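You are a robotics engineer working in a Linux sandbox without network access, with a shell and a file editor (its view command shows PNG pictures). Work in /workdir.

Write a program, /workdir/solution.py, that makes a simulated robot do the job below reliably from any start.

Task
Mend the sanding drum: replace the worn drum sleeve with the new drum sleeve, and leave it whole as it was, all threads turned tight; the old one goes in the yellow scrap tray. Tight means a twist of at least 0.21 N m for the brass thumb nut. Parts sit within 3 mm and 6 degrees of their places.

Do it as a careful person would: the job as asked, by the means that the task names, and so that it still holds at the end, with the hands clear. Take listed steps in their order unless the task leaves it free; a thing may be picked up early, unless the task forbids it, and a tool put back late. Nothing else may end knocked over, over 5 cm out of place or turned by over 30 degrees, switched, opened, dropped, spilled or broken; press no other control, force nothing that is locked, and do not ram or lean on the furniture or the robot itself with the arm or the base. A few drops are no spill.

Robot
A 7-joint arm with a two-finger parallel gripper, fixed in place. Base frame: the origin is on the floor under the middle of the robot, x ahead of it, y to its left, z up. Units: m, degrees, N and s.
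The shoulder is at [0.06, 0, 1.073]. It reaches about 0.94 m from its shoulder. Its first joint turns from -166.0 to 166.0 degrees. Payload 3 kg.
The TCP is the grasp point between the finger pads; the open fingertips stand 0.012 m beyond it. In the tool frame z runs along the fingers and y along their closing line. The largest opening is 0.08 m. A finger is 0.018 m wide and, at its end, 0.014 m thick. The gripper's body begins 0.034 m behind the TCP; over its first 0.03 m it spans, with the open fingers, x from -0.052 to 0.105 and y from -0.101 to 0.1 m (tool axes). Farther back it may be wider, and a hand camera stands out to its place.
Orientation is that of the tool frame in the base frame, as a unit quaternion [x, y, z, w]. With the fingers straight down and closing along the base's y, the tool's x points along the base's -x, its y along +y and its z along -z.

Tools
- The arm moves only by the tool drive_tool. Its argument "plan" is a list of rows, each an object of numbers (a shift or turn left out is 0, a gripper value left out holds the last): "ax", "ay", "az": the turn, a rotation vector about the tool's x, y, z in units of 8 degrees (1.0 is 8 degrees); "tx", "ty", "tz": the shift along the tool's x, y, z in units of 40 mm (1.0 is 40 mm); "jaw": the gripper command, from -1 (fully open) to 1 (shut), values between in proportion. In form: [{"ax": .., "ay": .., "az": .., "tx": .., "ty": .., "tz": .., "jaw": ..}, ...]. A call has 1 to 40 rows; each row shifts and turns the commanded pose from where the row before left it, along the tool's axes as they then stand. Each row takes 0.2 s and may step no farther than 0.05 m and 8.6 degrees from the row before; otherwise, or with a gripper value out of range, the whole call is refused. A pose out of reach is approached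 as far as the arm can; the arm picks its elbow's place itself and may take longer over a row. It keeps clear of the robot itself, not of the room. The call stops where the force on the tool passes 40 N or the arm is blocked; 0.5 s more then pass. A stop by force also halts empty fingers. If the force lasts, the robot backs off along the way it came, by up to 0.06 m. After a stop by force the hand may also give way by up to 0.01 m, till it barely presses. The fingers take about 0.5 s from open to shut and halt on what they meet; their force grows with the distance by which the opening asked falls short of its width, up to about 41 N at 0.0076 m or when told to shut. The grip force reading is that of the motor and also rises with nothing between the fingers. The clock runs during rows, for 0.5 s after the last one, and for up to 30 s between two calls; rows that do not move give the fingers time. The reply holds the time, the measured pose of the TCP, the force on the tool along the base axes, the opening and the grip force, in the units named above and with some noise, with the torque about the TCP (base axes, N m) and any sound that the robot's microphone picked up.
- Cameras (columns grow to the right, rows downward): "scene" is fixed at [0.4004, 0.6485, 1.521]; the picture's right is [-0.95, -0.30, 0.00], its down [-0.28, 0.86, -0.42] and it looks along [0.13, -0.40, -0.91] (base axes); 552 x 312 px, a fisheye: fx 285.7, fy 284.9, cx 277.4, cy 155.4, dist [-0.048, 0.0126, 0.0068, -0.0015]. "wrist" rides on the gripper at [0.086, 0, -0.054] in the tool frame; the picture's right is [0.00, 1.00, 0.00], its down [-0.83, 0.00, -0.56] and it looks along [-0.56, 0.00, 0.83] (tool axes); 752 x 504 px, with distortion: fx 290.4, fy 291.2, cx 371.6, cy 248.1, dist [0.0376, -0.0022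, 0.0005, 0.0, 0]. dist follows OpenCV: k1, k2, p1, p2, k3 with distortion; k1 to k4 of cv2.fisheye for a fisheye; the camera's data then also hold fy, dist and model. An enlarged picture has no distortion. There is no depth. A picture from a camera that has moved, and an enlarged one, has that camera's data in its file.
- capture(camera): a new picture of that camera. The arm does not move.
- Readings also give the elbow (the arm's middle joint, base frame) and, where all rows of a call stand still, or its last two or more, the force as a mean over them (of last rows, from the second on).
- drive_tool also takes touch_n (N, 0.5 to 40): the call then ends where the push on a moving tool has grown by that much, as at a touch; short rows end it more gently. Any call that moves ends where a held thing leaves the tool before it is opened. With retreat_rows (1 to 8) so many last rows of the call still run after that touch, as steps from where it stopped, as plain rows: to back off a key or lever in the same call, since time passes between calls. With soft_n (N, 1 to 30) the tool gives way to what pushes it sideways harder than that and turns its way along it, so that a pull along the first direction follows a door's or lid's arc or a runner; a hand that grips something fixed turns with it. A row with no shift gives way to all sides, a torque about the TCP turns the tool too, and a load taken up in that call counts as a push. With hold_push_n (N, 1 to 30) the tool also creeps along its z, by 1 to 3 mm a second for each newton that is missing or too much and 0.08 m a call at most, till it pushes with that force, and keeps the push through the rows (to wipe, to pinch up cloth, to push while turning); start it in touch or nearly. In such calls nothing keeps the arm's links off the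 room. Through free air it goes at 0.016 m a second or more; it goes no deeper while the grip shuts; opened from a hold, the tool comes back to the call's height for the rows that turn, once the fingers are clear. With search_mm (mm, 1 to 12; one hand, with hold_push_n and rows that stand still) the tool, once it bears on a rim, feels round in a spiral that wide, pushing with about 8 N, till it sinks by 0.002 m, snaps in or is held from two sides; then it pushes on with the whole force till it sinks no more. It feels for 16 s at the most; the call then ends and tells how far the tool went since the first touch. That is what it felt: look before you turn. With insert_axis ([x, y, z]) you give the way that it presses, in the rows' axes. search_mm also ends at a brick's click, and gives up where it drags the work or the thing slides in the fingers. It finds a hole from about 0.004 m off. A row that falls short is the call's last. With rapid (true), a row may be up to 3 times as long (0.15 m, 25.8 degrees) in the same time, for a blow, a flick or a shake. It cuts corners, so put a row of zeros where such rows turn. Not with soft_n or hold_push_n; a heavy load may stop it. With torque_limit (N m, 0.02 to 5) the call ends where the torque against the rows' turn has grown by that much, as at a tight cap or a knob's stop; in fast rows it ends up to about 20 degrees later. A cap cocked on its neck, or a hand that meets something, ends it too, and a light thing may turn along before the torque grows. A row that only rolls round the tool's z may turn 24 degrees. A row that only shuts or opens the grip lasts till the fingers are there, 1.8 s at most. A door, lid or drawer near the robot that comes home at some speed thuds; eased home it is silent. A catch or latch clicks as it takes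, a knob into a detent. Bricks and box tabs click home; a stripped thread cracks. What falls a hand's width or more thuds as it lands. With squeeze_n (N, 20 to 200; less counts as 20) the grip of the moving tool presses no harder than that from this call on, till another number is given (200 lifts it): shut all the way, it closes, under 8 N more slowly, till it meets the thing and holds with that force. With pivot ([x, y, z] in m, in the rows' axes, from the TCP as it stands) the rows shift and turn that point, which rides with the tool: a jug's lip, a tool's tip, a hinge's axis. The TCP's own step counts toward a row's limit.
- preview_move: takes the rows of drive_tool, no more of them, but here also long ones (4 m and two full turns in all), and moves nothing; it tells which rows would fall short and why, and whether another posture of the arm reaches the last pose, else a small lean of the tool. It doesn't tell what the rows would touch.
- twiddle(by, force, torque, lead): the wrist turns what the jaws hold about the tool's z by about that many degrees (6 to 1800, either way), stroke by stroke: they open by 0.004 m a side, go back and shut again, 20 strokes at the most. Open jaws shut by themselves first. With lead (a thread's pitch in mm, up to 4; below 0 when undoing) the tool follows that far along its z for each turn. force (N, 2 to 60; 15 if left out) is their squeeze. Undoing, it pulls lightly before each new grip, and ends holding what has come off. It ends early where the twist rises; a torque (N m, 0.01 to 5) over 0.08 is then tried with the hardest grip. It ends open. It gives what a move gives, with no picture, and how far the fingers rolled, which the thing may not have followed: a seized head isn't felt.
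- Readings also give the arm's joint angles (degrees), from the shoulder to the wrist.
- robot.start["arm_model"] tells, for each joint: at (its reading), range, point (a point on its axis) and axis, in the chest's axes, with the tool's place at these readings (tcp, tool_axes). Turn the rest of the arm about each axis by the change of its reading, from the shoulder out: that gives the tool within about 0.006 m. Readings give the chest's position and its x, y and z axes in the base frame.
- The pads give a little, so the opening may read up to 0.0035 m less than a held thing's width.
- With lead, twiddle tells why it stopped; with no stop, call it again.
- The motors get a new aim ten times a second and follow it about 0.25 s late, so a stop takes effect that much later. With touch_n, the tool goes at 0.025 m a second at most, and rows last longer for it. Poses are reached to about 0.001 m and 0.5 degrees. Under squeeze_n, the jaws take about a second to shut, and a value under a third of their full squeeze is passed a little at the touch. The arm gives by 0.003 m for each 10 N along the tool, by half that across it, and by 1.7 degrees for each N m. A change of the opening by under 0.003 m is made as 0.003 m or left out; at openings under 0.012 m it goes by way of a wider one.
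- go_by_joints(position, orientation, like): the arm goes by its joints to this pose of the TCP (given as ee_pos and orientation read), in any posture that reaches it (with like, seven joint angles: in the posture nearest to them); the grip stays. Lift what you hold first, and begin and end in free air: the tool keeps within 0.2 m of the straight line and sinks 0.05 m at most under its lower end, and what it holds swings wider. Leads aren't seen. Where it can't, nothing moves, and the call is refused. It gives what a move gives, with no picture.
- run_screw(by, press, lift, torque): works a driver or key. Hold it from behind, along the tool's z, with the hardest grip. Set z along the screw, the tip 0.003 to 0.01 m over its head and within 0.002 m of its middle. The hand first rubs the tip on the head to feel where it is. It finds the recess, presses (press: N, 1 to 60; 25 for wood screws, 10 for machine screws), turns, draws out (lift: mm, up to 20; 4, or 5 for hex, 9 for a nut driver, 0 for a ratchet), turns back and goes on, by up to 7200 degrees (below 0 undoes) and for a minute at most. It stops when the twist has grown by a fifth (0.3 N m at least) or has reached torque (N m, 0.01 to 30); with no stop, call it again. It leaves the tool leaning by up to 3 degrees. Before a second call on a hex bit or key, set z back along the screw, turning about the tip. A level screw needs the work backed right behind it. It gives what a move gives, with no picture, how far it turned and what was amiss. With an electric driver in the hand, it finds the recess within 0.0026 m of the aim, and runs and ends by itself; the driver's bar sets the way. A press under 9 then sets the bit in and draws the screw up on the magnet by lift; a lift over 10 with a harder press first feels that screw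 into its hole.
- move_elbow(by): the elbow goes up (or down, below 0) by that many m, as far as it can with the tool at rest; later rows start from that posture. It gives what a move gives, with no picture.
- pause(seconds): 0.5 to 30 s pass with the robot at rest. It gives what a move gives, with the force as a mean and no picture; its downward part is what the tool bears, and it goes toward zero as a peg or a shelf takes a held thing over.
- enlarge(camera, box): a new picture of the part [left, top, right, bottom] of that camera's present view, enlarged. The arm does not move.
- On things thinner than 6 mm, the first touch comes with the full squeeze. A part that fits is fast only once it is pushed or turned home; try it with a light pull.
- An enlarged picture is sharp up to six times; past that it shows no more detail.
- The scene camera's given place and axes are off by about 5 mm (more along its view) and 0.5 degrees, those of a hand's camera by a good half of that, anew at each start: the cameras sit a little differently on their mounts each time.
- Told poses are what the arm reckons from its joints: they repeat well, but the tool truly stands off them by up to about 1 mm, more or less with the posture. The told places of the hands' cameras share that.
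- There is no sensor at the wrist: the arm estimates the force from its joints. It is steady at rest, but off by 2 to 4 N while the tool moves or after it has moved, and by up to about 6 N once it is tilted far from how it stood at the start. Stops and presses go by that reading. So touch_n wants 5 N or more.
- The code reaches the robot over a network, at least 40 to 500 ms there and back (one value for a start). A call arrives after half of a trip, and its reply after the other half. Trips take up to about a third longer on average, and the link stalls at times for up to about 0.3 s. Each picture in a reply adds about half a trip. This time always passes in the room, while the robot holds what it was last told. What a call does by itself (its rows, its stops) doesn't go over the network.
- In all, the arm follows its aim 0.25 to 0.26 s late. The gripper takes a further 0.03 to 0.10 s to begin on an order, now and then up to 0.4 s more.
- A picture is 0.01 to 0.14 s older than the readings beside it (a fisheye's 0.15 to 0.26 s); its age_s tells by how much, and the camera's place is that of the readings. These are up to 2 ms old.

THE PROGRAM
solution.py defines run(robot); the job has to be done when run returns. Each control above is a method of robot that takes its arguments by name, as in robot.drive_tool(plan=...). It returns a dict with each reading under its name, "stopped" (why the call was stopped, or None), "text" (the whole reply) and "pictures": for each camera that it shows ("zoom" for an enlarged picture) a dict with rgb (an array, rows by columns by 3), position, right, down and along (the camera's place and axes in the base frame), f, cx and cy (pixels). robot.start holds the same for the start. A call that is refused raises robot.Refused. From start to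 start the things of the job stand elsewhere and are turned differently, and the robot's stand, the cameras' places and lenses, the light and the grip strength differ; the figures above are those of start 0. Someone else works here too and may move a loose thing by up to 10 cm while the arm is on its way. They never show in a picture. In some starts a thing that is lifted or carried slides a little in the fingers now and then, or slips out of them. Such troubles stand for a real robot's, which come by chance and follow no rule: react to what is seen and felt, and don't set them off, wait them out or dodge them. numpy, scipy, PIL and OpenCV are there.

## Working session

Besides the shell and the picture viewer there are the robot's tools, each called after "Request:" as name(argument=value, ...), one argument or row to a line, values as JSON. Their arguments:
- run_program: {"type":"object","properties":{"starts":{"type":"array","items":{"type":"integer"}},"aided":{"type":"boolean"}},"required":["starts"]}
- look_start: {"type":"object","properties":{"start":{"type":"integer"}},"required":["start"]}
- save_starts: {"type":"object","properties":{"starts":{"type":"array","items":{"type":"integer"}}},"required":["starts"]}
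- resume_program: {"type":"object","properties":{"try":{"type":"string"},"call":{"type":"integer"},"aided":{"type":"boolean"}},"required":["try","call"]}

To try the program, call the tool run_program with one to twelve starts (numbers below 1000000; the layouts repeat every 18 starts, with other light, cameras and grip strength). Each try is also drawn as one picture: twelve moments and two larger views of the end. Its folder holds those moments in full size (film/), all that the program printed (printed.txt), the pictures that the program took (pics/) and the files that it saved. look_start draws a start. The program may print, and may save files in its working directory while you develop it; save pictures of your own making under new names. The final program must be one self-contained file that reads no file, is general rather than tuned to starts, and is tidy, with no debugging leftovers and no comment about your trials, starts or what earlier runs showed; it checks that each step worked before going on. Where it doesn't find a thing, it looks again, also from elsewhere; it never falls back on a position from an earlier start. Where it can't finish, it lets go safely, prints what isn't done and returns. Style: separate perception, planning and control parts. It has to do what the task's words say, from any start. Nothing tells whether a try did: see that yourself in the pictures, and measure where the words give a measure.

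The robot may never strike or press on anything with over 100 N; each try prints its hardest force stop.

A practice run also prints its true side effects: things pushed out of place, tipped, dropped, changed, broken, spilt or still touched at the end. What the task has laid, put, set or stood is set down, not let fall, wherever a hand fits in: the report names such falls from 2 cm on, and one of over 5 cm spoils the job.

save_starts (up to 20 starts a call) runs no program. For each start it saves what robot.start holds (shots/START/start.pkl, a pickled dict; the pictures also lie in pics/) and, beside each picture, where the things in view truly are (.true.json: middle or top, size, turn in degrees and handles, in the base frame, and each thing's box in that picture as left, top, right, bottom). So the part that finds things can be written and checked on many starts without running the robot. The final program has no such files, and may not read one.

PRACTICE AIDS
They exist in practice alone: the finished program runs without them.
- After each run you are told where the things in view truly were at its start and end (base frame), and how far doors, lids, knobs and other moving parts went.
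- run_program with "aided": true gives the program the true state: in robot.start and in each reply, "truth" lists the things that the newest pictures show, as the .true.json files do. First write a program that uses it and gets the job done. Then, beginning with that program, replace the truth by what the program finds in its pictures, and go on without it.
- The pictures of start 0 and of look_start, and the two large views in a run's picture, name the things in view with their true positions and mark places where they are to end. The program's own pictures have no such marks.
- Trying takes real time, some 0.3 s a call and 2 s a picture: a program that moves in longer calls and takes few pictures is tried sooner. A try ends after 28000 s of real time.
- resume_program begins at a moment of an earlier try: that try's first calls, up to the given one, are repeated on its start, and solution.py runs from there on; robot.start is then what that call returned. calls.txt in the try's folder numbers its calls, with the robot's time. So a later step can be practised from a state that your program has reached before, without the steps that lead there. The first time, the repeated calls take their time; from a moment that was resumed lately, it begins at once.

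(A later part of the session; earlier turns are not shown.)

```bash
cd /workdir && sed -n 620,1240p dev/main.py
```

```text
    """The pose of a part that lies anyhow near a guess, if close pictures from two sides agree on it."""
    before = None
    for view, cover in list(zip(views, covers)) * 2:
        pose = fit_part(view, part, guess, 0.012, 0.012, cover, tips=(15, 35))
        if pose and before and np.linalg.norm(part.middle(pose) - part.middle(before)) < 0.004:
            if abs(wrap(angle_between(pose.axis, before.axis), 180)) < 8 and agreement(view, part.shape, pose, cover) > 0.7:
                return part.flipped(pose) if part.reversible and pose.tilt > 90 else pose
        before, guess = pose, pose or guess
    return None


def likeness(view, part, pose, cover):
    """The agreement of a part's outline with a picture: less where much is hidden, more where it stands out."""
    whole = len(prism_edges(part.body, pose.local(view.camera.p))[0])
    shown = len(outline(view, part.shape, pose, cover)[0]) / whole
    return agreement(view, part.shape, pose, cover) * min(0.4 + shown, 1) + 0.25 * stands_out(view, part, pose, cover)


def match_from_afar(view, part, guess, cover):
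    """A part near a guess in a wide picture. One too small to show its distance stays at the guess's height."""
    if part.width * view.f[0] > 40 * np.linalg.norm(guess.p - view.camera.p):
        return fit_part(view, part, guess, 0.004, 0.012, cover, tips=())
    pose = fit(view, part.shape, [guess], LEVEL + TILT + SPIN, 0.004, 0, cover, least=0.45)
    return pose if pose and has_colour(view, part, pose, cover) else None


def best_matches(view, part, guesses, cover):
    """(likeness, pose) of the best matches of a part near any of many guesses, the best first."""
    tried, found = [], []
    for guess, score in sorted((sweep(view, part.shape, g, 0.027, 0, cover) for g in guesses), key=lambda s: -s[1]):
        if len(tried) > 10 + len(guesses) / 100 or score < 0.12:
            break
        if all(np.linalg.norm(guess.p - t) > 0.01 for t in tried) and has_colour(view, part, guess, cover):
            tried.append(guess.p)
            pose = match_from_afar(view, part, guess, cover)
            if pose:
                found.append((likeness(view, part, pose, cover), pose))
    found.sort(key=lambda match: -match[0])
    middles = [part.middle(pose) for _, pose in found]
    return [match for k, match in enumerate(found) if all(apart(middles[k], m) > 0.01 for m in middles[:k])]


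def detect_part(view, part, places, cover=()):
    """Poses at which a wide picture seems to show a part: standing, hanging, lying, leaning, and last the doubtful."""
    raised = places[:, 2] > places[:, 2].min() + 0.1
    near = view.shows(places) & (np.linalg.norm(places - view.camera.p, axis=1) < 0.65)
    step, doubtful = 0.72 / max(part.width, part.height), []
    for tilt, span, chosen in ((0, 1, near), (25, 360, near & raised), (48, 360, near & raised), (90, 180, near), (65, 360, near)):
        turns = [Rot.from_euler('yz', [tilt, yaw], degrees=True) for yaw in np.arange(0, span, step)]
        for score, pose in best_matches(view, part, [part.resting(p, turn) for p in places[chosen] for turn in turns], cover):
            if score > 0.72:
                yield pose
            else:
                doubtful.append((score, pose))
    yield from [pose for _, pose in sorted(doubtful, key=lambda match: -match[0])[:2]]


def blobs(channel, thresholds):
    """Convex outlines of the patches in which a colour channel passes each of the thresholds."""
    for threshold in thresholds:
        mask = cv2.morphologyEx((channel > threshold).astype(np.uint8), cv2.MORPH_OPEN, np.ones((3, 3), np.uint8))
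        for contour in cv2.findContours(mask, cv2.RETR_EXTERNAL, cv2.CHAIN_APPROX_SIMPLE)[0]:
            if cv2.contourArea(contour) > 400:
                yield cv2.convexHull(contour)[:, 0].astype(float)


def rectangle_on_level(view, hull, z):
    """Middle, length, width, yaw and filled share of a patch taken to lie at the height z."""
    points = view.on_level(hull, z)
    if points is None:
        return None
    flat = points[:, :2].astype(np.float32)
    middle, (length, width), yaw = cv2.minAreaRect(flat)
    if width > length:
        length, width, yaw = width, length, yaw + 90
    return np.append(middle, z), length, width, yaw, cv2.contourArea(flat) / max(length * width, 1e-9)


def detect_drum(view):
    """The assembled drum, found by its blue square base, whose size gives its distance."""
    guesses = []
    for hull in blobs(-view.lab[..., 2], range(20, -9, -4)):
        found = rectangle_on_level(view, hull, view.camera.p[2] - 0.3)
        if found is None or found[1] > 1.35 * found[2] or found[4] < 0.8:
            continue
        middle, _, width, yaw, _ = found
        top = view.camera.p + (middle - view.camera.p) * 2 * BASE.radius / width
        known = any(np.linalg.norm(g.p + BASE.high * UP - top) < 0.012 for g in guesses)
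        if 0.15 < np.linalg.norm(top - view.camera.p) < 0.9 and not known:
            guesses.append(upright(top - BASE.high * UP, yaw))
    return fit(view, WHOLE_DRUM, guesses, SHIFT + SPIN, 0.02, 0.03)


def detect_base(view, before, cover=()):
    """The drum's base, within a hand's width of where it stood before."""
    guesses = []
    for hull in blobs(-view.lab[..., 2], range(20, -9, -4)):
        found = rectangle_on_level(view, hull, before.p[2] + BASE.high)
        if found is not None and 0.1 < found[2] and found[1] < 0.16 and apart(found[0], before.p) < 0.14:
            guesses.append(upright(found[0] - BASE.high * UP, before.yaw + wrap(found[3] - before.yaw, 90)))
    return fit(view, (BASE,), [before] + guesses, LEVEL + SPIN, 0.02, 0, cover)


def detect_tray(view, level, cover=(), before=None):
    """The yellow tray, standing at about the height level."""
    guesses = []
    for hull in blobs(view.lab[..., 2] - view.lab[..., 1], range(46, 21, -6)):
        found = rectangle_on_level(view, hull, level + TRAY.high)
        if found is not None and 0.125 < found[1] < 0.2 and 0.1 < found[2] < 0.165 and found[4] > 0.8:
            if not any(apart(g.p, found[0]) < 0.005 for g in guesses):
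                guesses.append(upright(found[0] - TRAY.high * UP, found[3]))
    return fit(view, (TRAY,), guesses + ([before] if before else []), LEVEL + SPIN, 0.02, 0, cover, least=0.55)


def clutter(view, spot, radius=0.045):
    """How much of the ground round a spot is edges, or is not shown."""
    side = np.arange(-radius, radius, 0.002)
    points = np.stack(np.meshgrid(side + spot[0], side + spot[1], [spot[2]]), -1)[:, :, 0]
    busy = np.linalg.norm(edge_directions(sample(view.lab, view.project(points))), axis=2) > 0.7
    return float(np.mean(busy) + 0.1 * np.mean(~view.shows(points)))


def solve_rig(rig, sightings, height):
    """The camera's errors, from sightings of one point whose height is known.

    Each sighting is the tool's pose, the told pose of the camera, and the point in the camera's frame.
    Gives the corrected rig, the point, and the worst sideways misfit.
    """
    def candidate(x):
        told_in_tool = rig.told_in_tool.shifted(x[:3])
        return Rig(told_in_tool, told_in_tool * Pose(x[3:6], Rot.from_rotvec(x[6:9])), np.append(x[9:11], 0))

    def errors(x):
        new, point = candidate(x), np.append(x[11:], height)
        return np.array([[new.camera(new.tool(told)).apply(seen) - point, new.tool(told).p - tool.p]
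                         for tool, told, seen in sightings])

    def misfit(x):
        return np.concatenate([(errors(x) / [2e-4, 2e-4, 5e-4]).ravel(), x[3:6] / 0.004, x[6:9] / 0.006])

    first = np.mean([told.apply(seen) for _, told, seen in sightings], axis=0)
    x = least_squares(misfit, np.append(np.zeros(11), first[:2]), x_scale=1e-3).x
    return candidate(x), np.append(x[11:], height), np.abs(errors(x)[..., :2]).max()


class Eye:
    """Takes pictures with the hand camera."""

    def __init__(self, robot, arm):
        self.robot, self.arm = robot, arm
        picture = robot.start['pictures']['wrist']
        told_in_tool = arm.pose.inv() * told_camera(picture)
        self.rig = Rig(told_in_tool, told_in_tool, np.zeros(3))
        self.first = self.view(picture)

    def view(self, picture):
        return View(picture, self.rig, self.arm.opening)

    def wide(self):
        return self.view(self.robot.capture(camera='wrist')['pictures']['wrist'])

    def close(self, things, margin=0.012):
        """An enlarged picture of some (shape, pose) pairs."""
        points = np.vstack([pose.apply(rim(prism.radius + margin, z, prism.sides, prism.stretch)[0])
                            for shape, pose in things for prism in shape for z in (prism.low, prism.high)])
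        px = self.first.project(points, self.rig.camera(self.arm.pose))
        size = np.array(self.first.rgb.shape[1::-1])
        half = np.clip((px.max(0) - px.min(0)) / 2, size / 7, size / 2)
        middle = np.clip((px.max(0) + px.min(0)) / 2, half, size - half)
        box = [int(v) for v in np.append(middle - half, middle + half)]
        return self.view(self.robot.enlarge(camera='wrist', box=box)['pictures']['zoom'])


# ====================================================================== planning

def hand(position, yaw, lean=0.0):
    """A tool pose with the fingers down. The camera looks towards yaw, and the fingers lean that way."""
    turn = Rot.from_euler('z', yaw, degrees=True) * Rot.from_euler('y', 180 - lean, degrees=True)
    return Pose(np.array(position, float), turn)


def lean_of(tool):
    return float(np.degrees(np.arctan2(tool.axis @ direction(tool.yaw), -tool.axis[2])))


def opening_for(part):
    return part.width + 0.016


def hand_points(opening):
    """Points on the fingers, under the gripper's body and the camera, and on the hand's flanks (tool frame)."""
    across = np.linspace(-0.052, 0.105, 17)
    under = np.interp(across, [-0.052, -0.03, 0.03, 0.105], [-0.041, -0.030, -0.030, -0.052])
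    points = [(x, y, z) for x, z in zip(across, under) for y in np.linspace(-0.1, 0.1, 21)]
    points += [(x, y, z) for x in across[[0, -1]] for y in np.linspace(-0.1, 0.1, 21) for z in np.linspace(-0.11, -0.05, 7)]
    points += [(x, y, z) for x in (-0.06, 0.06) for y in np.linspace(-0.06, 0.06, 7) for z in np.linspace(-0.25, -0.12, 10)]
    for side in (-1, 1):
        for x in (-FINGER_HALF, FINGER_HALF):
            points += [(x, side * (opening / 2 + y), FINGERTIP) for y in (0.0, 0.007, 0.014)]
            points += [(x, side * (opening / 2 + 0.018 + 0.04 * k), -0.006 - 0.028 * k) for k in np.linspace(0, 1, 6)]
    return np.array(points)


def intrusion(points, obstacles, margin=0.006):
    """How deep points that come down from above get into (shape, pose) obstacles and a margin beside them."""
    depth = 0.0
    for shape, pose in obstacles:
        local = pose.local(points)
        for prism in shape:
            if prism.sides == 4:
                beside = (np.abs(local[:, :2]) - [prism.radius * prism.stretch, prism.radius]).max(1)
            else:
                beside = np.linalg.norm(local[:, :2], axis=1) - prism.radius
            past = local[:, 2] - prism.high
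            if pose.tilt > 45:
                past = np.maximum(past, prism.low - local[:, 2]) - margin
            depth += max(-np.maximum(beside - margin, past).min(), 0.0)
    return depth


class Reach:
    """What the arm can reach without being stretched straight, folded up or wrung at the wrist."""
    STRETCHED, FOLDED = 0.692, 0.26
    UPPER_ARM, FOREARM, WRIST_OFFSET, HAND = 0.327, 0.393, 0.088, 0.207
    BACK_BEND = 15
    TURNS = (-100, 190)

    def __init__(self, start):
        self.shoulder = np.array(start['chest position']) + start['arm_model']['point'][1]

    def facing(self, point):
        return bearing(point - self.shoulder)

    def turn(self, tool):
        """How far the wrist is turned from looking straight out."""
        middle = np.mean(self.TURNS)
        return wrap(tool.yaw - self.facing(tool.p) - middle) + middle

    def wrist(self, tool):
        flange = tool.p - self.HAND * tool.axis
        inward = np.cross(tool.axis, np.cross(self.shoulder - flange, tool.axis))
        return flange + self.WRIST_OFFSET * inward / np.linalg.norm(inward)

    def excess(self, tool):
        """How much too far from the shoulder a pose is; below 0, how much too near."""
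        wrist = self.wrist(tool)
        return max(np.linalg.norm(wrist - self.shoulder) - self.STRETCHED, 0) + min(apart(wrist, self.shoulder) - self.FOLDED, 0)

    def slope(self, tool):
        """The forearm's angle from straight up, with the elbow up."""
        to_wrist = self.wrist(tool) - self.shoulder
        span = np.linalg.norm(to_wrist)
        cosine = (self.FOREARM ** 2 + span ** 2 - self.UPPER_ARM ** 2) / (2 * self.FOREARM * span)
        return angle_between(UP, to_wrist) + np.degrees(np.arccos(min(cosine, 1)))

    def strain(self, tool):
        """By how many degrees the wrist would have to bend back or turn too far."""
        out, slope, turn = direction(self.facing(self.wrist(tool))), self.slope(tool), self.turn(tool)
        fingers = np.degrees(np.arctan2(tool.axis @ out, tool.axis[2])) % 360
        forearm = np.sin(np.radians(slope)) * out + np.cos(np.radians(slope)) * UP
        outward = np.cross(tool.axis, np.cross(forearm, tool.axis))
        skew = wrap(bearing(-tool.R.inv().apply(outward)) - turn)
        wrung = max(abs(a - np.clip(a, *self.TURNS)) for a in (turn, turn + skew * (abs(skew) < 150)))
        return max(slope - fingers - self.BACK_BEND, 0) + wrung

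    def within(self, tool):
        """The pose itself, or the same shifted towards or away from the shoulder till it can be reached."""
        for _ in range(100):
            tool = tool.shifted(-0.005 * np.sign(self.excess(tool)) * direction(self.facing(tool.p)))
        return tool

    def at_ease(self, yaw):
        """A high pose at which the upper arm stands upright, free to roll, and its plain joint angles."""
        return hand(self.shoulder + 0.548 * direction(yaw), yaw), [yaw, 0.0, 0.0, 118.0, 0.0, 62.0, 0.0]


class Planner:
    """Chooses hand poses and routes from what is known of the scene."""

    def __init__(self, scene, start):
        self.scene = scene
        self.reach = Reach(start)

    def safe_height(self, *tools):
        """The height of the TCP at which the hand, turned like these poses, passes over everything."""
        scene = self.scene
        hanging = [-tool.R.apply(hand_points(0))[:, 2].min() for tool in tools]
        if scene.held:
            hanging += [tool.p[2] - scene.held.lowest(tool * scene.grasp) for tool in tools]
        return scene.drum.p[2] + SPINDLE_TOP + 0.028 + max(hanging)

    def route(self, start, goal):
        """Waypoints up and across, ending straight over the goal."""
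        if apart(start.p, goal.p) < 0.02 and (start.R.inv() * goal.R).magnitude() < 0.25:
            height = max(start.p[2], goal.p[2])
            return [start.at_height(height), goal.at_height(height)]
< truncated lines 297-301 >
...oal))
                   for k in np.linspace(0, 1, int(abs(turn) / 60) + 2)[1:-1]]
        return [reach.within(pose) for pose in [start] + between + [goal]]

    def awkwardness(self, tool, points, obstacles, best_turn=0):
        """The cost of a hand pose: out of reach, in something's way, or turned and leaning far."""
        reach = self.reach
        lifted = tool.at_height(self.scene.drum.p[2] + SPINDLE_TOP + 0.1)
        short = max(abs(reach.excess(tool)), abs(reach.excess(lifted)))
        unusual = abs(reach.turn(tool) - best_turn) / 30 + abs(lean_of(tool)) / 5
        return unusual + 2 * reach.strain(tool) + 5000 * (short + intrusion(tool.apply(points), obstacles))

    def grip_on(self, part, yaw, lean):
        """The hand pose that grips a part across its axis from about yaw, and the part's pose in it."""
        pose = self.scene.where[part]
        if 6 < pose.tilt < 174:
            yaw += wrap(bearing(pose.axis) - yaw, 180)
        if part.reversible and pose.axis @ hand(pose.p, yaw, lean).axis > 0:
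            pose = part.flipped(pose)
        point = pose.apply(part.hold * UP) if part.tall or pose.tilt < 45 else part.middle(pose)
        dip = FINGERTIP * np.cos(np.radians(lean)) + FINGER_HALF * abs(np.sin(np.radians(lean)))
        tool = hand(np.append(point[:2], max(point[2], part.lowest(pose) + dip + 0.0015)), yaw, lean)
        grasp = tool.inv() * pose
        if not part.body.sides:
            across = np.cross(grasp.axis, np.cross([0, 1, 0], grasp.axis))
            grasp = Pose(grasp.p, Rot.align_vectors([grasp.axis, across], [UP, [0, 1, 0]])[0])
        return tool, grasp

    def grips(self, part, least_lean=0):
        """(yaw, lean) of the ways to grip a part, the best first. Those that can stand it up are preferred."""
        scene = self.scene
        pose = scene.where[part]
        ahead = self.reach.facing(pose.p)
        if scene.on_spindle(part) and pose.tilt < 6:
            return [(ahead + turn, least_lean) for turn in (0, 30, -30)]
        yaws = bearing(pose.axis) + np.array([0, 180]) if 6 < pose.tilt < 174 else ahead + np.arange(-90, 181, 15)
        points, obstacles = hand_points(opening_for(part)), scene.obstacles(part)

        def cost(choice):
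            tool, grasp = self.grip_on(part, *choice)
            needed = upright_lean(grasp)
            wanting = max(least_lean - needed, 0) if least_lean and pose.tilt < 6 else 0
            return self.awkwardness(tool, points, obstacles) + 0.3 * abs(needed - resting_lean(part, grasp)) + wanting

        return sorted(((yaw, lean) for yaw in yaws for lean in range(-60, 51, 5)), key=cost)

    def carrying(self, spot, yaw, lean=None):
        """The tool pose that rests the held part at a spot: upright, or else with the hand at this lean."""
        part, grasp = self.scene.held, self.scene.grasp
        turn = hand(spot, yaw, upright_lean(grasp) if lean is None else lean).R
        if lean is None:
            turn = shortest_turn(turn.apply(grasp.axis), UP) * turn
        return part.resting(spot, turn * grasp.R) * grasp.inv()

    def parking(self, overview):
        """(spot, yaw) of the ways to put the held part on the bench in front of the board, the best first.

        One that cannot be stood up yet is laid crosswise, where the hand has room to lean over either end.
        """
        scene = self.scene
        spots = [scene.board.apply(np.array([x, y, 0])) for y in (-0.18, -0.21, -0.24) for x in np.arange(-0.18, 0.181, 0.03)]
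        points, obstacles = hand_points(opening_for(scene.held)), scene.obstacles()
        lean = resting_lean(scene.held, scene.grasp)
        best_turn = 90 * (abs(lean - upright_lean(scene.grasp)) > 45)

        def spot_cost(spot):
            crowding = sum(max(0.13 - apart(spot, pose.p), 0) for pose in scene.where.values())
            return 150 * clutter(overview, spot) + 300 * crowding + 30 * apart(spot, scene.drum.p)

        choices = []
        for cost, spot in sorted(((spot_cost(spot), spot) for spot in spots), key=lambda c: c[0])[:12]:
            for yaw in self.reach.facing(spot) + np.arange(-90, 181, 30):
                tool = self.carrying(spot + 0.003 * UP, yaw, lean)
                choices.append((cost + self.awkwardness(tool, points, obstacles, best_turn), spot, yaw))
        return [choice[1:] for choice in sorted(choices, key=lambda c: c[0])]

    def drop_off(self, leans):
        """The best hand pose with which to stand the worn sleeve in the tray."""
        point = self.scene.tray.p + (TRAY_FLOOR + WORN.hold) * UP
        points, obstacles = hand_points(opening_for(WORN)), self.scene.obstacles(WORN)
        tools = [hand(point, self.reach.facing(point) + turn, lean) for turn in range(-90, 151, 10) for lean in leans]
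        return min(tools, key=lambda tool: self.awkwardness(tool, points, obstacles))

    def viewpoints(self, point):
        """Two hand poses over a point from which the drum does not hide it."""
        turn = 0.0
        if 0.03 < apart(point, self.scene.drum.p) < 0.14:
            turn = self.reach.turn(hand(point, bearing(self.scene.drum.p - point)))
        turn = np.clip(turn, self.reach.TURNS[0] + 35, self.reach.TURNS[1] - 35)
        tools = [hand(point, self.reach.facing(point) + turn + side) for side in (-35, 35)]
        return [self.reach.within(tool.at_height(self.safe_height(tool) + 0.01)) for tool in tools]


def upright_lean(grasp):
    """The lean at which the hand holds a part upright."""
    return float(np.degrees(np.arctan2(-grasp.axis[0], -grasp.axis[2])))


def resting_lean(part, grasp):
    """The lean at which to let a part go on the bench: upright if that can be, else on its side or its head."""
    needed = upright_lean(grasp)
    topples = np.degrees(np.arctan2(part.width, part.height))
    for tilt, slack in ((0, 0.4 * topples), (90, 0.5 * (90 - topples)), (180, 180)):
        wanted = needed - np.copysign(tilt, needed)
        lean = float(np.clip(wanted, *part.leans))
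        if abs(lean - wanted) < slack:
            break
    return lean


# ======================================================================= control

class Arm:
    """Moves the tool by straight lines and keeps track of the commanded pose."""
    STEP, TURN, ROLL = 0.04, 8.0, 22.5

    def __init__(self, robot):
        self.robot = robot
        self.reading = robot.start
        self.aim = self.pose
        self.holding = 0.0     # width of what is gripped

    @property
    def pose(self):
        return Pose(np.array(self.reading['ee_pos'], float), Rot.from_quat(self.reading['orientation']))

    @property
    def wound(self):
        """Whether the upper arm has rolled far, as it does to reach a hand that leans sideways."""
        return abs(self.reading['joint angles'][2]) > 70

    @property
    def opening(self):
        return self.reading['gripper_width']

    @property
    def twist(self):
        """The torque that resists a clockwise turn, as seen from above."""
        return self.reading['ft_torque'][2]

    def drive(self, rows, **options):
        """Run rows; gives the reason if they were stopped."""
        stopped = None
        for first in range(0, len(rows), 40):
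            self.reading = self.robot.drive_tool(plan=rows[first:first + 40], **options)
            stopped = self.reading['stopped']
            if stopped:
                self.aim = self.pose
                break
        if self.holding and (self.opening < self.holding - 0.006 or 'left the tool' in (stopped or '')):
            self.holding = 0.0
            raise Trouble('the part has slipped out of the fingers')
        return stopped

    @staticmethod
    def rows(start, goal, step, most_turn=TURN):
        turn = (start.R.inv() * goal.R).as_rotvec(degrees=True)
        shift = goal.p - start.p
        count = int(np.ceil(max(np.linalg.norm(shift) / step, np.linalg.norm(turn) / most_turn, 1)))
        rows = []
        for k in range(count):
            now = start.R * Rot.from_rotvec(turn * k / count, degrees=True)
            values = np.append(now.inv().apply(shift) / 0.04, turn / 8) / count
            rows.append(dict(zip(('tx', 'ty', 'tz', 'ax', 'ay', 'az'), map(float, values))))
        return rows

    def can_follow(self, goals):
        rows = [row for start, goal in zip([self.aim] + goals, goals) for row in self.rows(start, goal, 0.15, 30)]
        return 'fall short' not in self.robot.preview_move(plan=rows[:40])['text']

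    def follow(self, goals, step, **options):
        rows = [row for start, goal in zip([self.aim] + goals, goals) for row in self.rows(start, goal, step)]
        self.aim = goals[-1]
        return self.drive(rows, **options)

    def move(self, *goals, step=STEP):
        """Through free air."""
        stopped = self.follow(list(goals), step)
        if stopped:
            raise Trouble(f'the arm was stopped: {stopped}')
        if np.linalg.norm(self.pose.p - goals[-1].p) > 0.008:
            self.aim = self.pose
            raise Trouble('the arm fell short of its goal')

    def settle(self, goal, within=0.0006):
        """Move to a pose and trim off the error that is left."""
        self.move(goal)
        for _ in range(2):
            error = self.pose.p - goal.p
            turn = (goal.R.inv() * self.pose.R).as_rotvec()
            if np.linalg.norm(error * [1, 1, 0.6]) < within and np.degrees(np.linalg.norm(turn)) < 0.5:
                break
            self.aim = goal.nudged(0.5 * np.append(error, turn))
            self.move(goal)

    def feel(self, goal, push=6, step=0.005):
        """Move till something is met; True if so. Only a stop that repeats counts."""
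        last = None
        for _ in range(6):
            if not self.follow([goal], step, touch_n=push):
                return False
            if last is not None and np.linalg.norm(self.pose.p - last) < 0.001:
                break
            last = self.pose.p
        return True

    def feel_round(self, push=9):
        """Press down and circle, till the held part sinks over what it bears on."""
        down = self.aim.R.inv().apply(-UP)
        self.drive([{}] * 10, hold_push_n=push, search_mm=3, insert_axis=[float(v) for v in down])
        self.aim = self.pose

    def roll(self, angle, rate=ROLL, shift=None, **options):
        """Turn about the vertical tool axis, counter-clockwise from above; True if it was stopped."""
        count = int(np.ceil(abs(angle) / rate))
        rows = [{'az': float(-angle / count / 8)} for _ in range(count)]
        if shift is not None:
            half_way = self.aim.turned(angle * (count // 2) / count)
            rows[count // 2:count // 2] = self.rows(half_way, half_way.shifted(shift), self.STEP)
            self.aim = self.aim.shifted(shift)
        self.aim = self.aim.turned(angle)
        return bool(self.drive(rows, **options))

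    def take_posture(self, tool, joints):
        with suppress(self.robot.Refused):
            self.reading = self.robot.go_by_joints(position=tool.p.tolist(), orientation=tool.R.as_quat().tolist(), like=joints)
        self.aim = self.pose

    def rest(self):
        self.drive([{}, {}])

    def open(self, width=WIDE_OPEN):
        self.holding = 0.0
        if abs(self.opening - width) > 0.002:
            self.drive([{'jaw': float(max(1 - 2 * width / WIDE_OPEN, -1))}])

    def shut(self, squeeze=HARD):
        self.drive([{'jaw': 1}], squeeze_n=squeeze)

    def grip(self, part, gently=False):
        self.shut(GENTLE if gently else part.squeeze)
        if not -0.004 < self.opening - part.width < 0.003:
            self.open(opening_for(part))
            raise Trouble(f'the fingers did not shut on the {part.name}')
        self.holding = part.width


# ======================================================================== skills

class Skill:
    """Something the robot can do, with the means that all skills share."""

    def __init__(self, arm, eye, scene, planner):
        self.arm, self.eye, self.scene, self.planner = arm, eye, scene, planner
        self.reach = planner.reach

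    @property
    def ahead(self):
        return self.reach.facing(self.scene.drum.p)

    def travel(self, goal, guarded=False):
        """Up, across above everything, and down to a pose."""
        if apart(self.arm.aim.p, goal.p) > 0.02:
            self.unwind()
        route = self.planner.route(self.arm.aim, goal)
        self.arm.move(*route + [goal] * (not guarded), step=0.025 if self.scene.held else Arm.STEP)
        if guarded and self.arm.feel(goal, push=8):
            raise Trouble('the hand met something on its way down')

    def unwind(self):
        """If the arm has wound itself up, go high and take the plain posture again."""
        arm = self.arm
        if arm.wound:
            tool, joints = self.reach.at_ease(self.reach.facing(arm.pose.p))
            arm.follow(self.planner.route(arm.aim, tool), 0.025)
            arm.take_posture(tool, joints)


class Scout(Skill):
    """Goes and looks, and keeps the scene up to date."""
    overview = None

    def look_from_above(self, point, back=0.14, height=0.29, yaw=None):
        yaw = self.reach.facing(point) if yaw is None else yaw
        self.travel(self.reach.within(hand(point - back * direction(yaw), yaw).at_height(self.scene.drum.p[2] + height)))
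        return self.eye.wide()

    def vantages(self, point):
        """Wide pictures of the bench round a point, each from somewhere else."""
        facing = self.reach.facing(point)
        yield self.look_from_above(point, 0.08, 0.24)
        for turn in (60, -60):
            yield self.look_from_above(point, 0.05, 0.22, facing + turn)
        yield self.look_from_above(self.scene.drum.p, -0.02, 0.25, self.ahead + 160)
        for x, y in ((0, -0.25), (-0.25, 0), (0.25, 0), (-0.25, -0.25), (0.25, -0.25)):
            yield self.look_from_above(self.scene.board.apply(np.array([x, y, 0])), 0.08, 0.24)

    def scan(self):
        """Wide pictures all round the robot, from above anything on the bench."""
        arm, shoulder = self.arm, self.reach.shoulder
        yield self.eye.wide()
        now = self.reach.facing(arm.pose.p)
        arm.move(arm.aim.at_height(max(arm.aim.p[2], shoulder[2])))
        for yaw in sorted(range(-100, 101, 40), key=lambda y: abs(y - 20)):
            arc = np.linspace(now, yaw, int(abs(yaw - now) / 25) + 2)[1:]
            arm.move(*[hand(shoulder + 0.42 * direction(a), a, 10) for a in arc])
            now = yaw
            yield self.eye.wide()

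    def find_drum(self):
        scene = self.scene
        for view in self.scan():
            scene.drum = detect_drum(view)
            if scene.drum:
                scene.drum = detect_drum(self.look_from_above(scene.drum.p, 0.08, 0.28))
            if scene.drum:
                return
        raise Missing('the drum is not to be seen')

    def sight_cap(self, tool):
        """A sighting of the top of the nut from one tool pose."""
```

```bash
cd /workdir && sed -n 1240,1841p dev/main.py
```

```text
        """A sighting of the top of the nut from one tool pose."""
        scene = self.scene
        self.travel(tool)
        self.arm.rest()
        view = self.eye.close([(CAP, scene.drum)], 0.02)
        cap = fit(view, CAP, [scene.drum, scene.drum.turned(15)], SHIFT + SPIN, 0.02, 0.015)
        if cap is None:
            raise Trouble('the nut is not where the drum was seen')
        scene.drum = Pose(cap.p, scene.drum.R)
        return self.arm.pose, view.told, view.camera.local(scene.over_drum(NUT.seat + NUT.height))

    def touch_top(self, point):
        """The height of the top near a point, felt with shut fingers."""
        arm = self.arm
        arm.move(hand(point + 0.03 * UP, self.ahead))
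        arm.shut()
        if not arm.feel(arm.aim.shifted(-0.035 * UP), push=5, step=0.002):
            raise Trouble('the nut was not felt')
        height = arm.pose.p[2] - FINGERTIP
        arm.move(hand(point + 0.06 * UP, self.ahead))
        arm.open()
        return height

    def measure_drum(self):
        """Find the drum and learn the camera's error: see the nut from several sides, then touch it."""
        scene, top = self.scene, NUT.seat + NUT.height
        self.find_drum()
        sightings = [self.sight_cap(hand(scene.over_drum(top + height), self.ahead + turn))
                     for height, turn in ((0.09, 0), (0.035, -70), (0.035, 10), (0.035, 110))]
        _, point, misfit = solve_rig(self.eye.rig, sightings, scene.drum.p[2] + top)
        if misfit > 0.001:
            raise Trouble('the views of the nut do not agree')
        self.eye.rig, point, _ = solve_rig(self.eye.rig, sightings, self.touch_top(point))
        scene.home = point - top * UP
        scene.drum = Pose(scene.home, scene.drum.R)
        along = scene.drum.yaw + 90 * round(wrap(self.ahead - 90 - scene.drum.yaw) / 90)
        scene.board = upright(scene.over_drum(-BOARD.high), along)
        scene.where = {part: scene.seat(part) for part in (WORN, WASHER, NUT)}

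    def survey(self):
        self.overview = self.look_from_above(self.scene.drum.p, 0.17, 0.3)
        if not self.see_tray(self.overview):
            self.find_tray()
        self.search(NEW, [self.overview])

    def see_tray(self, view):
        found = detect_tray(view, self.scene.drum.p[2], self.scene.cover(view), self.scene.tray)
        self.scene.tray = found or self.scene.tray
        return found is not None

    def find_tray(self):
        if not any(self.see_tray(view) for view in self.vantages((self.scene.tray or self.scene.drum).p)):
            raise Missing('the scrap tray is not to be seen')

    def see_drum(self, view):
        """Bring the drum's pose up to date from a close picture; False if it is not there."""
        found = fit_drum(view, self.scene.drum, self.scene.cover(view))
        if found is not None:
            self.scene.move_drum(found)
        return found is not None

    def drum_yaw(self):
        """Look how the drum is turned."""
        scene = self.scene
        view = self.eye.close([(DRUM, scene.drum)], 0.006)
        scene.drum = Pose(scene.drum.p, (fit_drum(view, scene.drum, scene.cover(view)) or scene.drum).R)
        return scene.drum.yaw

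    def see_base(self, view):
        """Notice from a wide picture if the drum has been moved; False if it is not shown."""
        scene = self.scene
        found = detect_base(view, scene.drum, scene.cover(view)[len(scene.things()):])
        if found is not None and (apart(found.p, scene.drum.p) > 0.003 or abs(wrap(found.yaw - scene.drum.yaw)) > 3):
            scene.move_drum(found)
        return found is not None

    def refind_drum(self):
        if not any(self.see_base(view) for view in self.vantages(self.scene.drum.p)):
            raise Missing('the drum is not to be seen')

    def see(self, part, span=0.012, rise=0.006):
        """Bring a part's pose up to date from a close picture; if it is not there, it counts as lost."""
        scene = self.scene
        guess = scene.where[part]
        view = self.eye.close([(part.shape, guess)], span + 0.004)
        found = fit_part(view, part, guess, span, rise, scene.cover(view, part), None if guess.tilt < 0.1 else (12,))
        if found is None:
            scene.lose(part)
        else:
            scene.where[part] = part.stood_up(found) if found.tilt < 3 else found
        return found is not None

    def see_grasp(self, view=None):
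        """Measure how the held part sits in the fingers."""
        scene, part = self.scene, self.scene.held
        view = view or self.eye.close([(part.shape, self.arm.pose * scene.grasp)])
        found = fit_part(view, part, view.tool * scene.grasp, 0.008, 0.008, tips=(12, 30), held=True)
        if found is None:
            self.arm.rest()
            raise Trouble(f'the {part.name} does not sit well in the fingers')
        before, scene.grasp = scene.grasp, view.tool.inv() * found
        if angle_between(before.axis, scene.grasp.axis) > 90:
            raise Trouble(f'the {part.name} is the wrong way up')

    def confirm(self, part, guess):
        """Look closely from two sides at what seems to be a part; True if it is."""
        scene, views = self.scene, []
        for tool in self.planner.viewpoints(part.middle(guess)):
            self.travel(tool)
            views.append(self.eye.close([(part.shape, guess)], 0.02))
        pose = recognise(views, part, guess, [scene.cover(view, part) for view in views])
        if pose is None or not scene.plausible(part, pose):
            return False
        scene.where[part] = part.stood_up(pose) if pose.tilt < 3 else pose
        return True

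    def search(self, part, views=()):
        """Find a part, however it lies, beginning where it was last seen."""
        scene = self.scene
        scene.lose(part)
        for view in chain(views, self.vantages(scene.last_seen.get(part, scene.drum.p))):
            self.see_base(view)
            for guess in detect_part(view, part, scene.places(part), scene.cover(view, part)):
                if scene.plausible(part, guess, 0.02) and self.confirm(part, guess):
                    return
        raise Missing(f'the {part.name} is not to be seen')

    def locate(self, part):
        if part not in self.scene.where:
            self.search(part)

    def seated(self, part):
        """Look whether a part sits in its place on the drum."""
        scene = self.scene
        self.travel(hand(scene.over_drum(SPINDLE_TOP + 0.045), self.ahead))
        view = self.eye.close([(DRUM, scene.drum)], 0.006)
        self.see_drum(view)
        seat = scene.seat(part)
        found = fit_part(view, part, seat, 0.004, 0.006, scene.cover(view, part), tips=())
        if found is None:
            scene.lose(part)
            return False
        scene.where[part] = part.stood_up(found) if found.tilt < 3 else found
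        return apart(part.middle(found), seat.p) < 0.004 and abs(found.p[2] - seat.p[2]) < 0.0015 and found.tilt < 3


class Handler(Skill):
    """Takes parts and puts them down."""

    def __init__(self, scout):
        super().__init__(scout.arm, scout.eye, scout.scene, scout.planner)
        self.scout = scout
        self.misses = []       # tool poses at which a grip has failed

    def above(self, part, tool):
        """The tool pose raised till the fingers are clear of the part."""
        top = part.highest(self.scene.where[part])
        if self.scene.on_spindle(part):
            top = max(top, self.scene.drum.p[2] + SPINDLE_TOP)
        return tool.at_height(top + FINGERTIP + 0.022)

    def choose_grip(self, part, least_lean):
        """The best grip in reach, other than those that have failed."""
        def failures(tool):
            return sum(apart(tool.p, miss.p) < 0.015 and (tool.inv() * miss).R.magnitude() < 0.3 for miss in self.misses)

        grips = [(choice, self.planner.grip_on(part, *choice)[0]) for choice in self.planner.grips(part, least_lean)[:30]]
        for choice, tool in sorted(grips, key=lambda grip: failures(grip[1])):
            if self.arm.can_follow(self.planner.route(self.arm.aim, tool) + [tool]):
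                return choice
        raise Trouble(f'the {part.name} is out of reach')

    def approach(self, part, least_lean):
        """Bring the open hand over a part and see that the part is there; gives the grip's yaw and lean."""
        scene = self.scene
        self.arm.open(opening_for(part))
        for _ in range(4):
            self.scout.locate(part)
            before = scene.where[part]
            choice = self.choose_grip(part, least_lean)
            self.travel(self.above(part, self.planner.grip_on(part, *choice)[0]), guarded=True)
            if self.scout.see(part):
                now = scene.where[part]
                if np.linalg.norm(now.p - before.p) < 0.008 and angle_between(now.axis, before.axis) < 8:
                    return choice
        raise Trouble(f'the {part.name} is not to be found')

    def pick(self, part, least_lean):
        choice = self.approach(part, least_lean)
        tool, _ = self.planner.grip_on(part, *choice)
        self.misses.append(tool)
        self.arm.move(self.above(part, tool))
        if self.arm.feel(tool.shifted(0.003 * UP)) and self.arm.pose.p[2] > tool.p[2] + 0.005:
            raise Trouble(f'the fingers met something at the {part.name}')
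        self.arm.settle(tool)
        self.arm.grip(part, gently=self.scene.where[part].tilt > 6)
        self.misses.pop()
        self.lift(part, self.arm.pose.inv() * tool * self.planner.grip_on(part, *choice)[1])

    def lift(self, part, grasp):
        """Lift the gripped part off what bears it."""
        scene = self.scene
        rise = 0.012
        if scene.on_spindle(part):
            rise = max(scene.drum.p[2] + SPINDLE_TOP + 0.008 - scene.where[part].p[2], rise)
        scene.lose(part)
        scene.held, scene.grasp = part, grasp
        if self.arm.feel(self.arm.aim.shifted(rise * UP), push=8):
            raise Trouble(f'the {part.name} does not come free')

    def take(self, part, least_lean=0):
        """Get a part into the hand, upright. One that has fallen over is first stood up on the bench."""
        for _ in range(5):
            self.pick(part, least_lean)
            if (self.arm.pose * self.scene.grasp).tilt < 6 and -15 < upright_lean(self.scene.grasp) < 35:
                return
            self.park()
        raise Trouble(f'the {part.name} cannot be stood up')

    def release(self):
        scene, part = self.scene, self.scene.held
        scene.where[part] = self.arm.pose * scene.grasp
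        scene.held = None
        self.arm.open(opening_for(part))
        return part

    def withdraw(self, part):
        self.arm.move(self.above(part, self.arm.aim), step=0.015)

    def set_down(self, spot, yaw, look=True):
        """Put the held part down at a spot, feeling for the ground."""
        scene, planner = self.scene, self.planner

        def over(height):
            return planner.carrying(spot + height * UP, yaw, resting_lean(scene.held, scene.grasp))

        self.travel(over(0.025))
        if look:
            self.scout.see_grasp()
        self.arm.move(over(0.018), step=0.01)
        if not self.arm.feel(over(-0.015), push=5, step=0.002):
            raise Trouble('no ground was felt')
        part = self.release()
        scene.where[part] = part.resting(np.append(part.middle(scene.where[part])[:2], spot[2]), scene.where[part].R)
        self.withdraw(part)
        return part

    def park(self, look=True):
        """Put the held part on a free spot of the bench, and see how it has come to rest."""
        scene, planner = self.scene, self.planner
        lean = resting_lean(scene.held, scene.grasp)
        for spot, yaw in planner.parking(self.scout.overview)[:30]:
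            tool = planner.carrying(spot, yaw, lean)
            if self.arm.can_follow(planner.route(self.arm.aim, tool) + [tool]):
                self.scout.see(self.set_down(spot, yaw, look))
                return
        raise Trouble('no free spot is in reach')

    def put_away(self, on_the_spot):
        """Put the held part down: where it is if it is part way on the drum, else on the bench."""
        arm, scene = self.arm, self.scene
        below = (arm.pose * scene.grasp).p
        threaded = apart(below, scene.drum.p) < 0.008 and below[2] < scene.drum.p[2] + SPINDLE_TOP - 0.002
        if threaded or on_the_spot:
            ground = scene.seat(scene.held).p[2] if threaded else scene.board.p[2] - 0.01
            arm.feel(arm.aim.shifted((ground - below[2]) * UP))
            self.release()
        else:
            self.park(look=False)

    def rise(self):
        """Bring the hand above everything, fingers down."""
        arm = self.arm
        level = hand(arm.aim.p, arm.aim.yaw)
        height = max(arm.aim.p[2], self.planner.safe_height(arm.aim, level))
        arm.follow([arm.aim.at_height(height), self.reach.within(level.at_height(height))], 0.015)
        arm.aim = arm.pose
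        self.unwind()

    def let_go(self):
        """Get to a safe state: nothing in the hand, and the hand above everything."""
        arm, scene = self.arm, self.scene
        part = scene.held or NUT
        for on_the_spot in (False, False, True, True):
            try:
                if scene.held and not arm.holding:
                    scene.last_seen[part], scene.held = arm.pose.p, None
                if scene.held:
                    self.put_away(on_the_spot)
                arm.open(max(arm.opening, opening_for(part)))
            except Trouble as trouble:
                print(f'  trouble: {trouble}')
            if scene.drum:
                with suppress(Trouble):
                    self.rise()
            if not scene.held:
                return

    def line_up(self, yaw):
        """Bring the held part upright just over the spindle, measuring both in one picture."""
        arm, scene, part = self.arm, self.scene, self.scene.held

        def over(height):
            return self.planner.carrying(scene.over_drum(height), yaw)

        for _ in range(4):
            before = scene.drum
            self.travel(over(SPINDLE_TOP + 0.028))
            view = self.eye.close([(DRUM, scene.drum), (part.shape, arm.pose * scene.grasp)], 0.006)
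            self.scout.see_grasp(view)
            if not self.scout.see_drum(view):
                self.scout.refind_drum()
            elif apart(before.p, scene.drum.p) < 0.003 and (view.tool * scene.grasp).tilt < 3:
                break
        else:
            raise Trouble('the drum is not to be found')
        entry = CORE.high + 0.002 if part.tall else SPINDLE_TOP
        arm.move(over(entry + 0.008), step=0.01)
        self.scout.see_grasp()
        arm.settle(over(entry + 0.003))

    def lower_on(self, depth, yaw):
        """Lower the held part over the spindle till its underside is at a height over the drum's."""
        arm, scene, part = self.arm, self.scene, self.scene.held

        def is_down():
            self.scout.see_grasp()
            return (arm.pose * scene.grasp).p[2] - scene.drum.p[2] < depth + 0.0025

        for _ in range(3):
            self.line_up(yaw)
            arm.feel(self.planner.carrying(scene.over_drum(depth - 0.004), yaw), push=14 if part.tall else 6, step=0.003)
            if is_down():
                return
            arm.feel_round()
            if is_down():
                return
            arm.move(arm.aim.shifted((scene.drum.p[2] + SPINDLE_TOP + 0.01 - part.lowest(arm.pose * scene.grasp)) * UP), step=0.01)
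        raise Trouble(f'the {part.name} does not go on')


class Fitter(Skill):
    """Turns the nut by hand, half a turn at a time."""
    STROKE = 180.0
    HOLD = 0.017           # of the TCP over the nut's underside, which keeps the fingertips off the washer
    TIGHT = 0.21

    def __init__(self, scout):
        super().__init__(scout.arm, scout.eye, scout.scene, scout.planner)
        self.scout = scout

    def gap(self):
        return self.scene.where[NUT].p[2] - self.scene.seat(NUT).p[2]

    def stroke_start(self, sense):
        """Where a stroke begins, so that it stays in the middle of the wrist's range."""
        return self.ahead + 35 - sense * self.STROKE / 2

    def grip(self, sense):
        """Wind the open hand back, look at the nut, and grip it; gives the twist that the empty hand read."""
        arm, scene = self.arm, self.scene

        def grip_pose():
            return hand(scene.where[NUT].p + self.HOLD * UP, self.stroke_start(sense))

        arm.open(opening_for(NUT))
        if np.linalg.norm(arm.pose.p - grip_pose().p) > 0.005 or abs(lean_of(arm.pose)) > 2:
            self.travel(grip_pose().shifted(0.03 * UP))
            if not self.scout.see(NUT):
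                raise Trouble('the nut is not where it was')
            arm.move(grip_pose().shifted(0.02 * UP))
            if arm.feel(grip_pose()):
                raise Trouble('the fingers met something at the nut')
        else:
            back = self.reach.turn(grip_pose()) - self.reach.turn(arm.aim)
            if abs(back) > 1:
                arm.roll(back)
        if not (self.scout.see(NUT, 0.003, 0.002) and scene.where[NUT].tilt < 20):
            raise Trouble('the nut is not to be seen between the fingers')
        scene.move_drum(Pose(np.append(scene.where[NUT].p[:2], scene.drum.p[2]), scene.drum.R), keep=NUT)
        off = arm.pose.inv() * grip_pose()
        if np.linalg.norm(off.p) > 0.001 or np.degrees(off.R.magnitude()) > 2:
            arm.settle(grip_pose())
        idle = arm.twist
        arm.grip(NUT)
        return idle

    def homeward(self):
        """A small shift against the creep of the loose drum, while the nut is well on its thread."""
        way = self.scene.home - self.scene.drum.p
        return way / max(2, np.linalg.norm(way) / 0.001) * (self.gap() < 4 * PITCH)

    def turn(self, angle, **options):
        """Turn the gripped nut, following its thread; gives how far it went."""
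        arm, scene = self.arm, self.scene
        before = self.reach.turn(arm.pose)
        arm.roll(angle, shift=angle / 360 * PITCH * UP + self.homeward() if abs(angle) > 60 else None, **options)
        turned = self.reach.turn(arm.pose) - before
        scene.where[NUT] = scene.where[NUT].turned(turned).shifted(turned / 360 * PITCH * UP)
        return abs(turned)

    def press(self, depth):
        """Lean on the gripped nut with the arm's own give, about 3 N for each mm."""
        self.arm.move(self.arm.aim.shifted(-depth * UP))

    def undo(self):
        """Turn the nut till it has risen to the thread's start and rises no more; ends gripping it."""
        gaps = []
        for _ in range(30):
            self.grip(+1)
            gaps.append(self.gap())
            if len(gaps) > 2 and min(gaps[-3:]) > THREAD_START - NUT.seat - 0.0008 and gaps[-1] - gaps[-3] < PITCH / 2:
                self.turn(45)
                return
            if len(gaps) > 5 and gaps[-1] - gaps[-6] < PITCH / 2:
                break
            if gaps[-1] < 0.0007:
                self.press(0.002)
                self.turn(50, rate=5)
                self.press(-0.002)
                self.turn(self.STROKE - 50)
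            else:
                self.turn(self.STROKE)
        raise Trouble('the nut does not come undone')

    def start(self):
        """Turn the nut, pressing lightly, till the thread draws it down."""
        for _ in range(7):
            self.grip(-1)
            if self.gap() < THREAD_START - NUT.seat - PITCH:
                return
            self.press(0.001)
            self.turn(-self.STROKE, rate=15, torque_limit=0.4)
        raise Trouble('the nut does not take its thread')

    def tighten(self):
        """Run the nut down, then ease it onto its seat till the twist is well over what is asked."""
        near = False
        for _ in range(16):
            idle = self.grip(-1)
            free_run = min((self.gap() - 0.0007) / PITCH * 360, self.STROKE)
            if free_run > 60 and not near:
                near = self.turn(-free_run, torque_limit=0.35) < free_run - 5 and self.gap() < PITCH
            elif self.ease_home(idle):
                self.arm.open(opening_for(NUT))
                return
        raise Trouble('the nut does not get tight')

    def ease_home(self, idle):
        """One stroke in small steps, pressing the loose drum onto the board; True once the nut is tight.

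        The twist reading has a wandering offset. So it has to rise by twice the twist wanted, and fall
        again as the fingers open. A nut that turns the pressed drum along bears more than that.
        """
        arm = self.arm
        self.press(0.003)
        yaw, twists, turned = self.scout.drum_yaw(), [idle] * 3, 0.0
        while turned < self.STROKE:
            offset = max(np.median(twists[:-2]), 0)
            turned += self.turn(-4 if twists[-1] - offset > 0.6 * self.TIGHT else -8)
            twists.append(arm.twist)
            if np.mean(twists[-3:]) - offset > 2 * self.TIGHT:
                arm.open(opening_for(NUT))
                return max(twists[-2:]) - arm.twist > 1.6 * self.TIGHT
            if len(twists) % 2 and wrap(yaw - self.scout.drum_yaw()) > 2.5:
                return True
        return False


# ======================================================================= the job

class Job:
    ATTEMPTS, SEARCHES = 10, 2

    def __init__(self, robot):
        self.arm, self.scene = Arm(robot), Scene()
        self.planner = Planner(self.scene, robot.start)
        self.scout = Scout(self.arm, Eye(robot, self.arm), self.scene, self.planner)
        self.handler, self.fitter = Handler(self.scout), Fitter(self.scout)

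    def steps(self):
        return [('find and measure the drum', self.scout.measure_drum),
                ('find the tray and the new sleeve', self.scout.survey),
                ('take the nut off', self.remove_nut),
                ('take the washer off', self.remove_washer),
                ('put the worn sleeve in the scrap tray', self.scrap),
                ('fit the new sleeve', lambda: self.fit_on(NEW)),
                ('fit the washer', lambda: self.fit_on(WASHER)),
                ('screw the nut on tight', self.fit_nut),
                ('check the result', self.inspect)]

    def attempt(self, step):
        """Try a step till it works; False if it does not."""
        troubles = []
        while len(troubles) < self.ATTEMPTS and sum(isinstance(t, Missing) for t in troubles) < self.SEARCHES:
            try:
                step()
                return True
            except Trouble as trouble:
                print(f'  trouble: {trouble}')
                troubles.append(trouble)
                self.handler.let_go()
        return False

    def is_parked(self, part):
        """Whether a part stands upright, well away from the drum."""
        self.scout.locate(part)
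        pose = self.scene.where[part]
        return pose.tilt < 6 and apart(pose.p, self.scene.drum.p) > 0.12

    def remove_nut(self):
        self.scout.locate(NUT)
        if self.scene.on_spindle(NUT) and self.fitter.gap() < SPINDLE_TOP - NUT.seat - 0.002:
            self.fitter.undo()
            self.handler.lift(NUT, self.arm.pose.inv() * self.scene.where[NUT])
            self.handler.park()
        self.put_aside(NUT)

    def remove_washer(self):
        self.put_aside(WASHER)

    def put_aside(self, part):
        for _ in range(4):
            if self.is_parked(part):
                return
            self.handler.pick(part, 0)
            self.handler.park()
        raise Trouble(f'the {part.name} does not stay where it is put')

    def scrap(self):
        scene, scout, planner = self.scene, self.scout, self.planner
        scout.locate(WORN)
        if scene.in_tray(WORN):
            return
        self.handler.take(WORN, round(lean_of(planner.drop_off(range(0, 31, 5)))))
        for _ in range(3):
            before, tool = scene.tray, planner.drop_off([upright_lean(scene.grasp)])
            over = tool.shifted(0.03 * direction(tool.yaw)).at_height(planner.safe_height(tool))
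            scout.travel(planner.reach.within(over))
            if not scout.see_tray(scout.eye.wide()):
                scout.find_tray()
            elif apart(scene.tray.p, before.p) < 0.015:
                break
        else:
            raise Trouble('the scrap tray is not to be found')
        scout.see_grasp()
        floor = scene.tray.p + TRAY_FLOOR * UP
        wanted = planner.carrying(floor, tool.yaw)
        self.handler.set_down(floor + planner.reach.within(wanted).p - wanted.p, tool.yaw)
        if not (scout.see(WORN) and scene.in_tray(WORN)):
            raise Trouble('the worn sleeve is not in the tray')

    def fit_on(self, part):
        self.scout.locate(part)
        if self.scene.on_spindle(part) and self.scout.seated(part):
            return
        self.handler.take(part)
        self.handler.lower_on(part.seat, self.scout.ahead)
        self.handler.withdraw(self.handler.release())
        if not self.scout.seated(part):
            raise Trouble(f'the {part.name} does not sit in its place')

    def fit_nut(self):
        scene = self.scene
        self.scout.locate(NUT)
        if not (scene.on_spindle(NUT) and self.fitter.gap() < THREAD_START - NUT.seat + 0.002):
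            self.handler.take(NUT)
            self.handler.lower_on(THREAD_START, self.scout.ahead)
            self.handler.release()
            scene.where[NUT] = NUT.stood_up(scene.where[NUT])
        self.fitter.start()
        self.fitter.tighten()
        self.handler.withdraw(NUT)
        if not self.scout.seated(NUT):
            raise Trouble('the nut does not sit on the washer')

    def inspect(self):
        """Draw the hand back, and see that the worn sleeve is still in the tray."""
        scene, scout = self.scene, self.scout
        if WORN in scene.where:
            if not scout.see_tray(scout.look_from_above(scene.tray.p, 0.08, 0.24)):
                scout.find_tray()
            scout.see(WORN)
        self.scrap()
        scout.look_from_above(scene.drum.p, 0.17, 0.3)


def run(robot):
    job = Job(robot)
    steps = job.steps()
    for number, (name, step) in enumerate(steps):
        print(name)
        try:
            done = job.attempt(step)
        except robot.Refused as refusal:
            print(f'  refused: {refusal}')
            job.handler.let_go()
            done = False
        if not done:
            print('Not done: ' + '; '.join(name for name, _ in steps[number:]) + '.')
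            return
    print('Done: the new sleeve is on, the nut is tight and the worn sleeve is in the scrap tray.')
```

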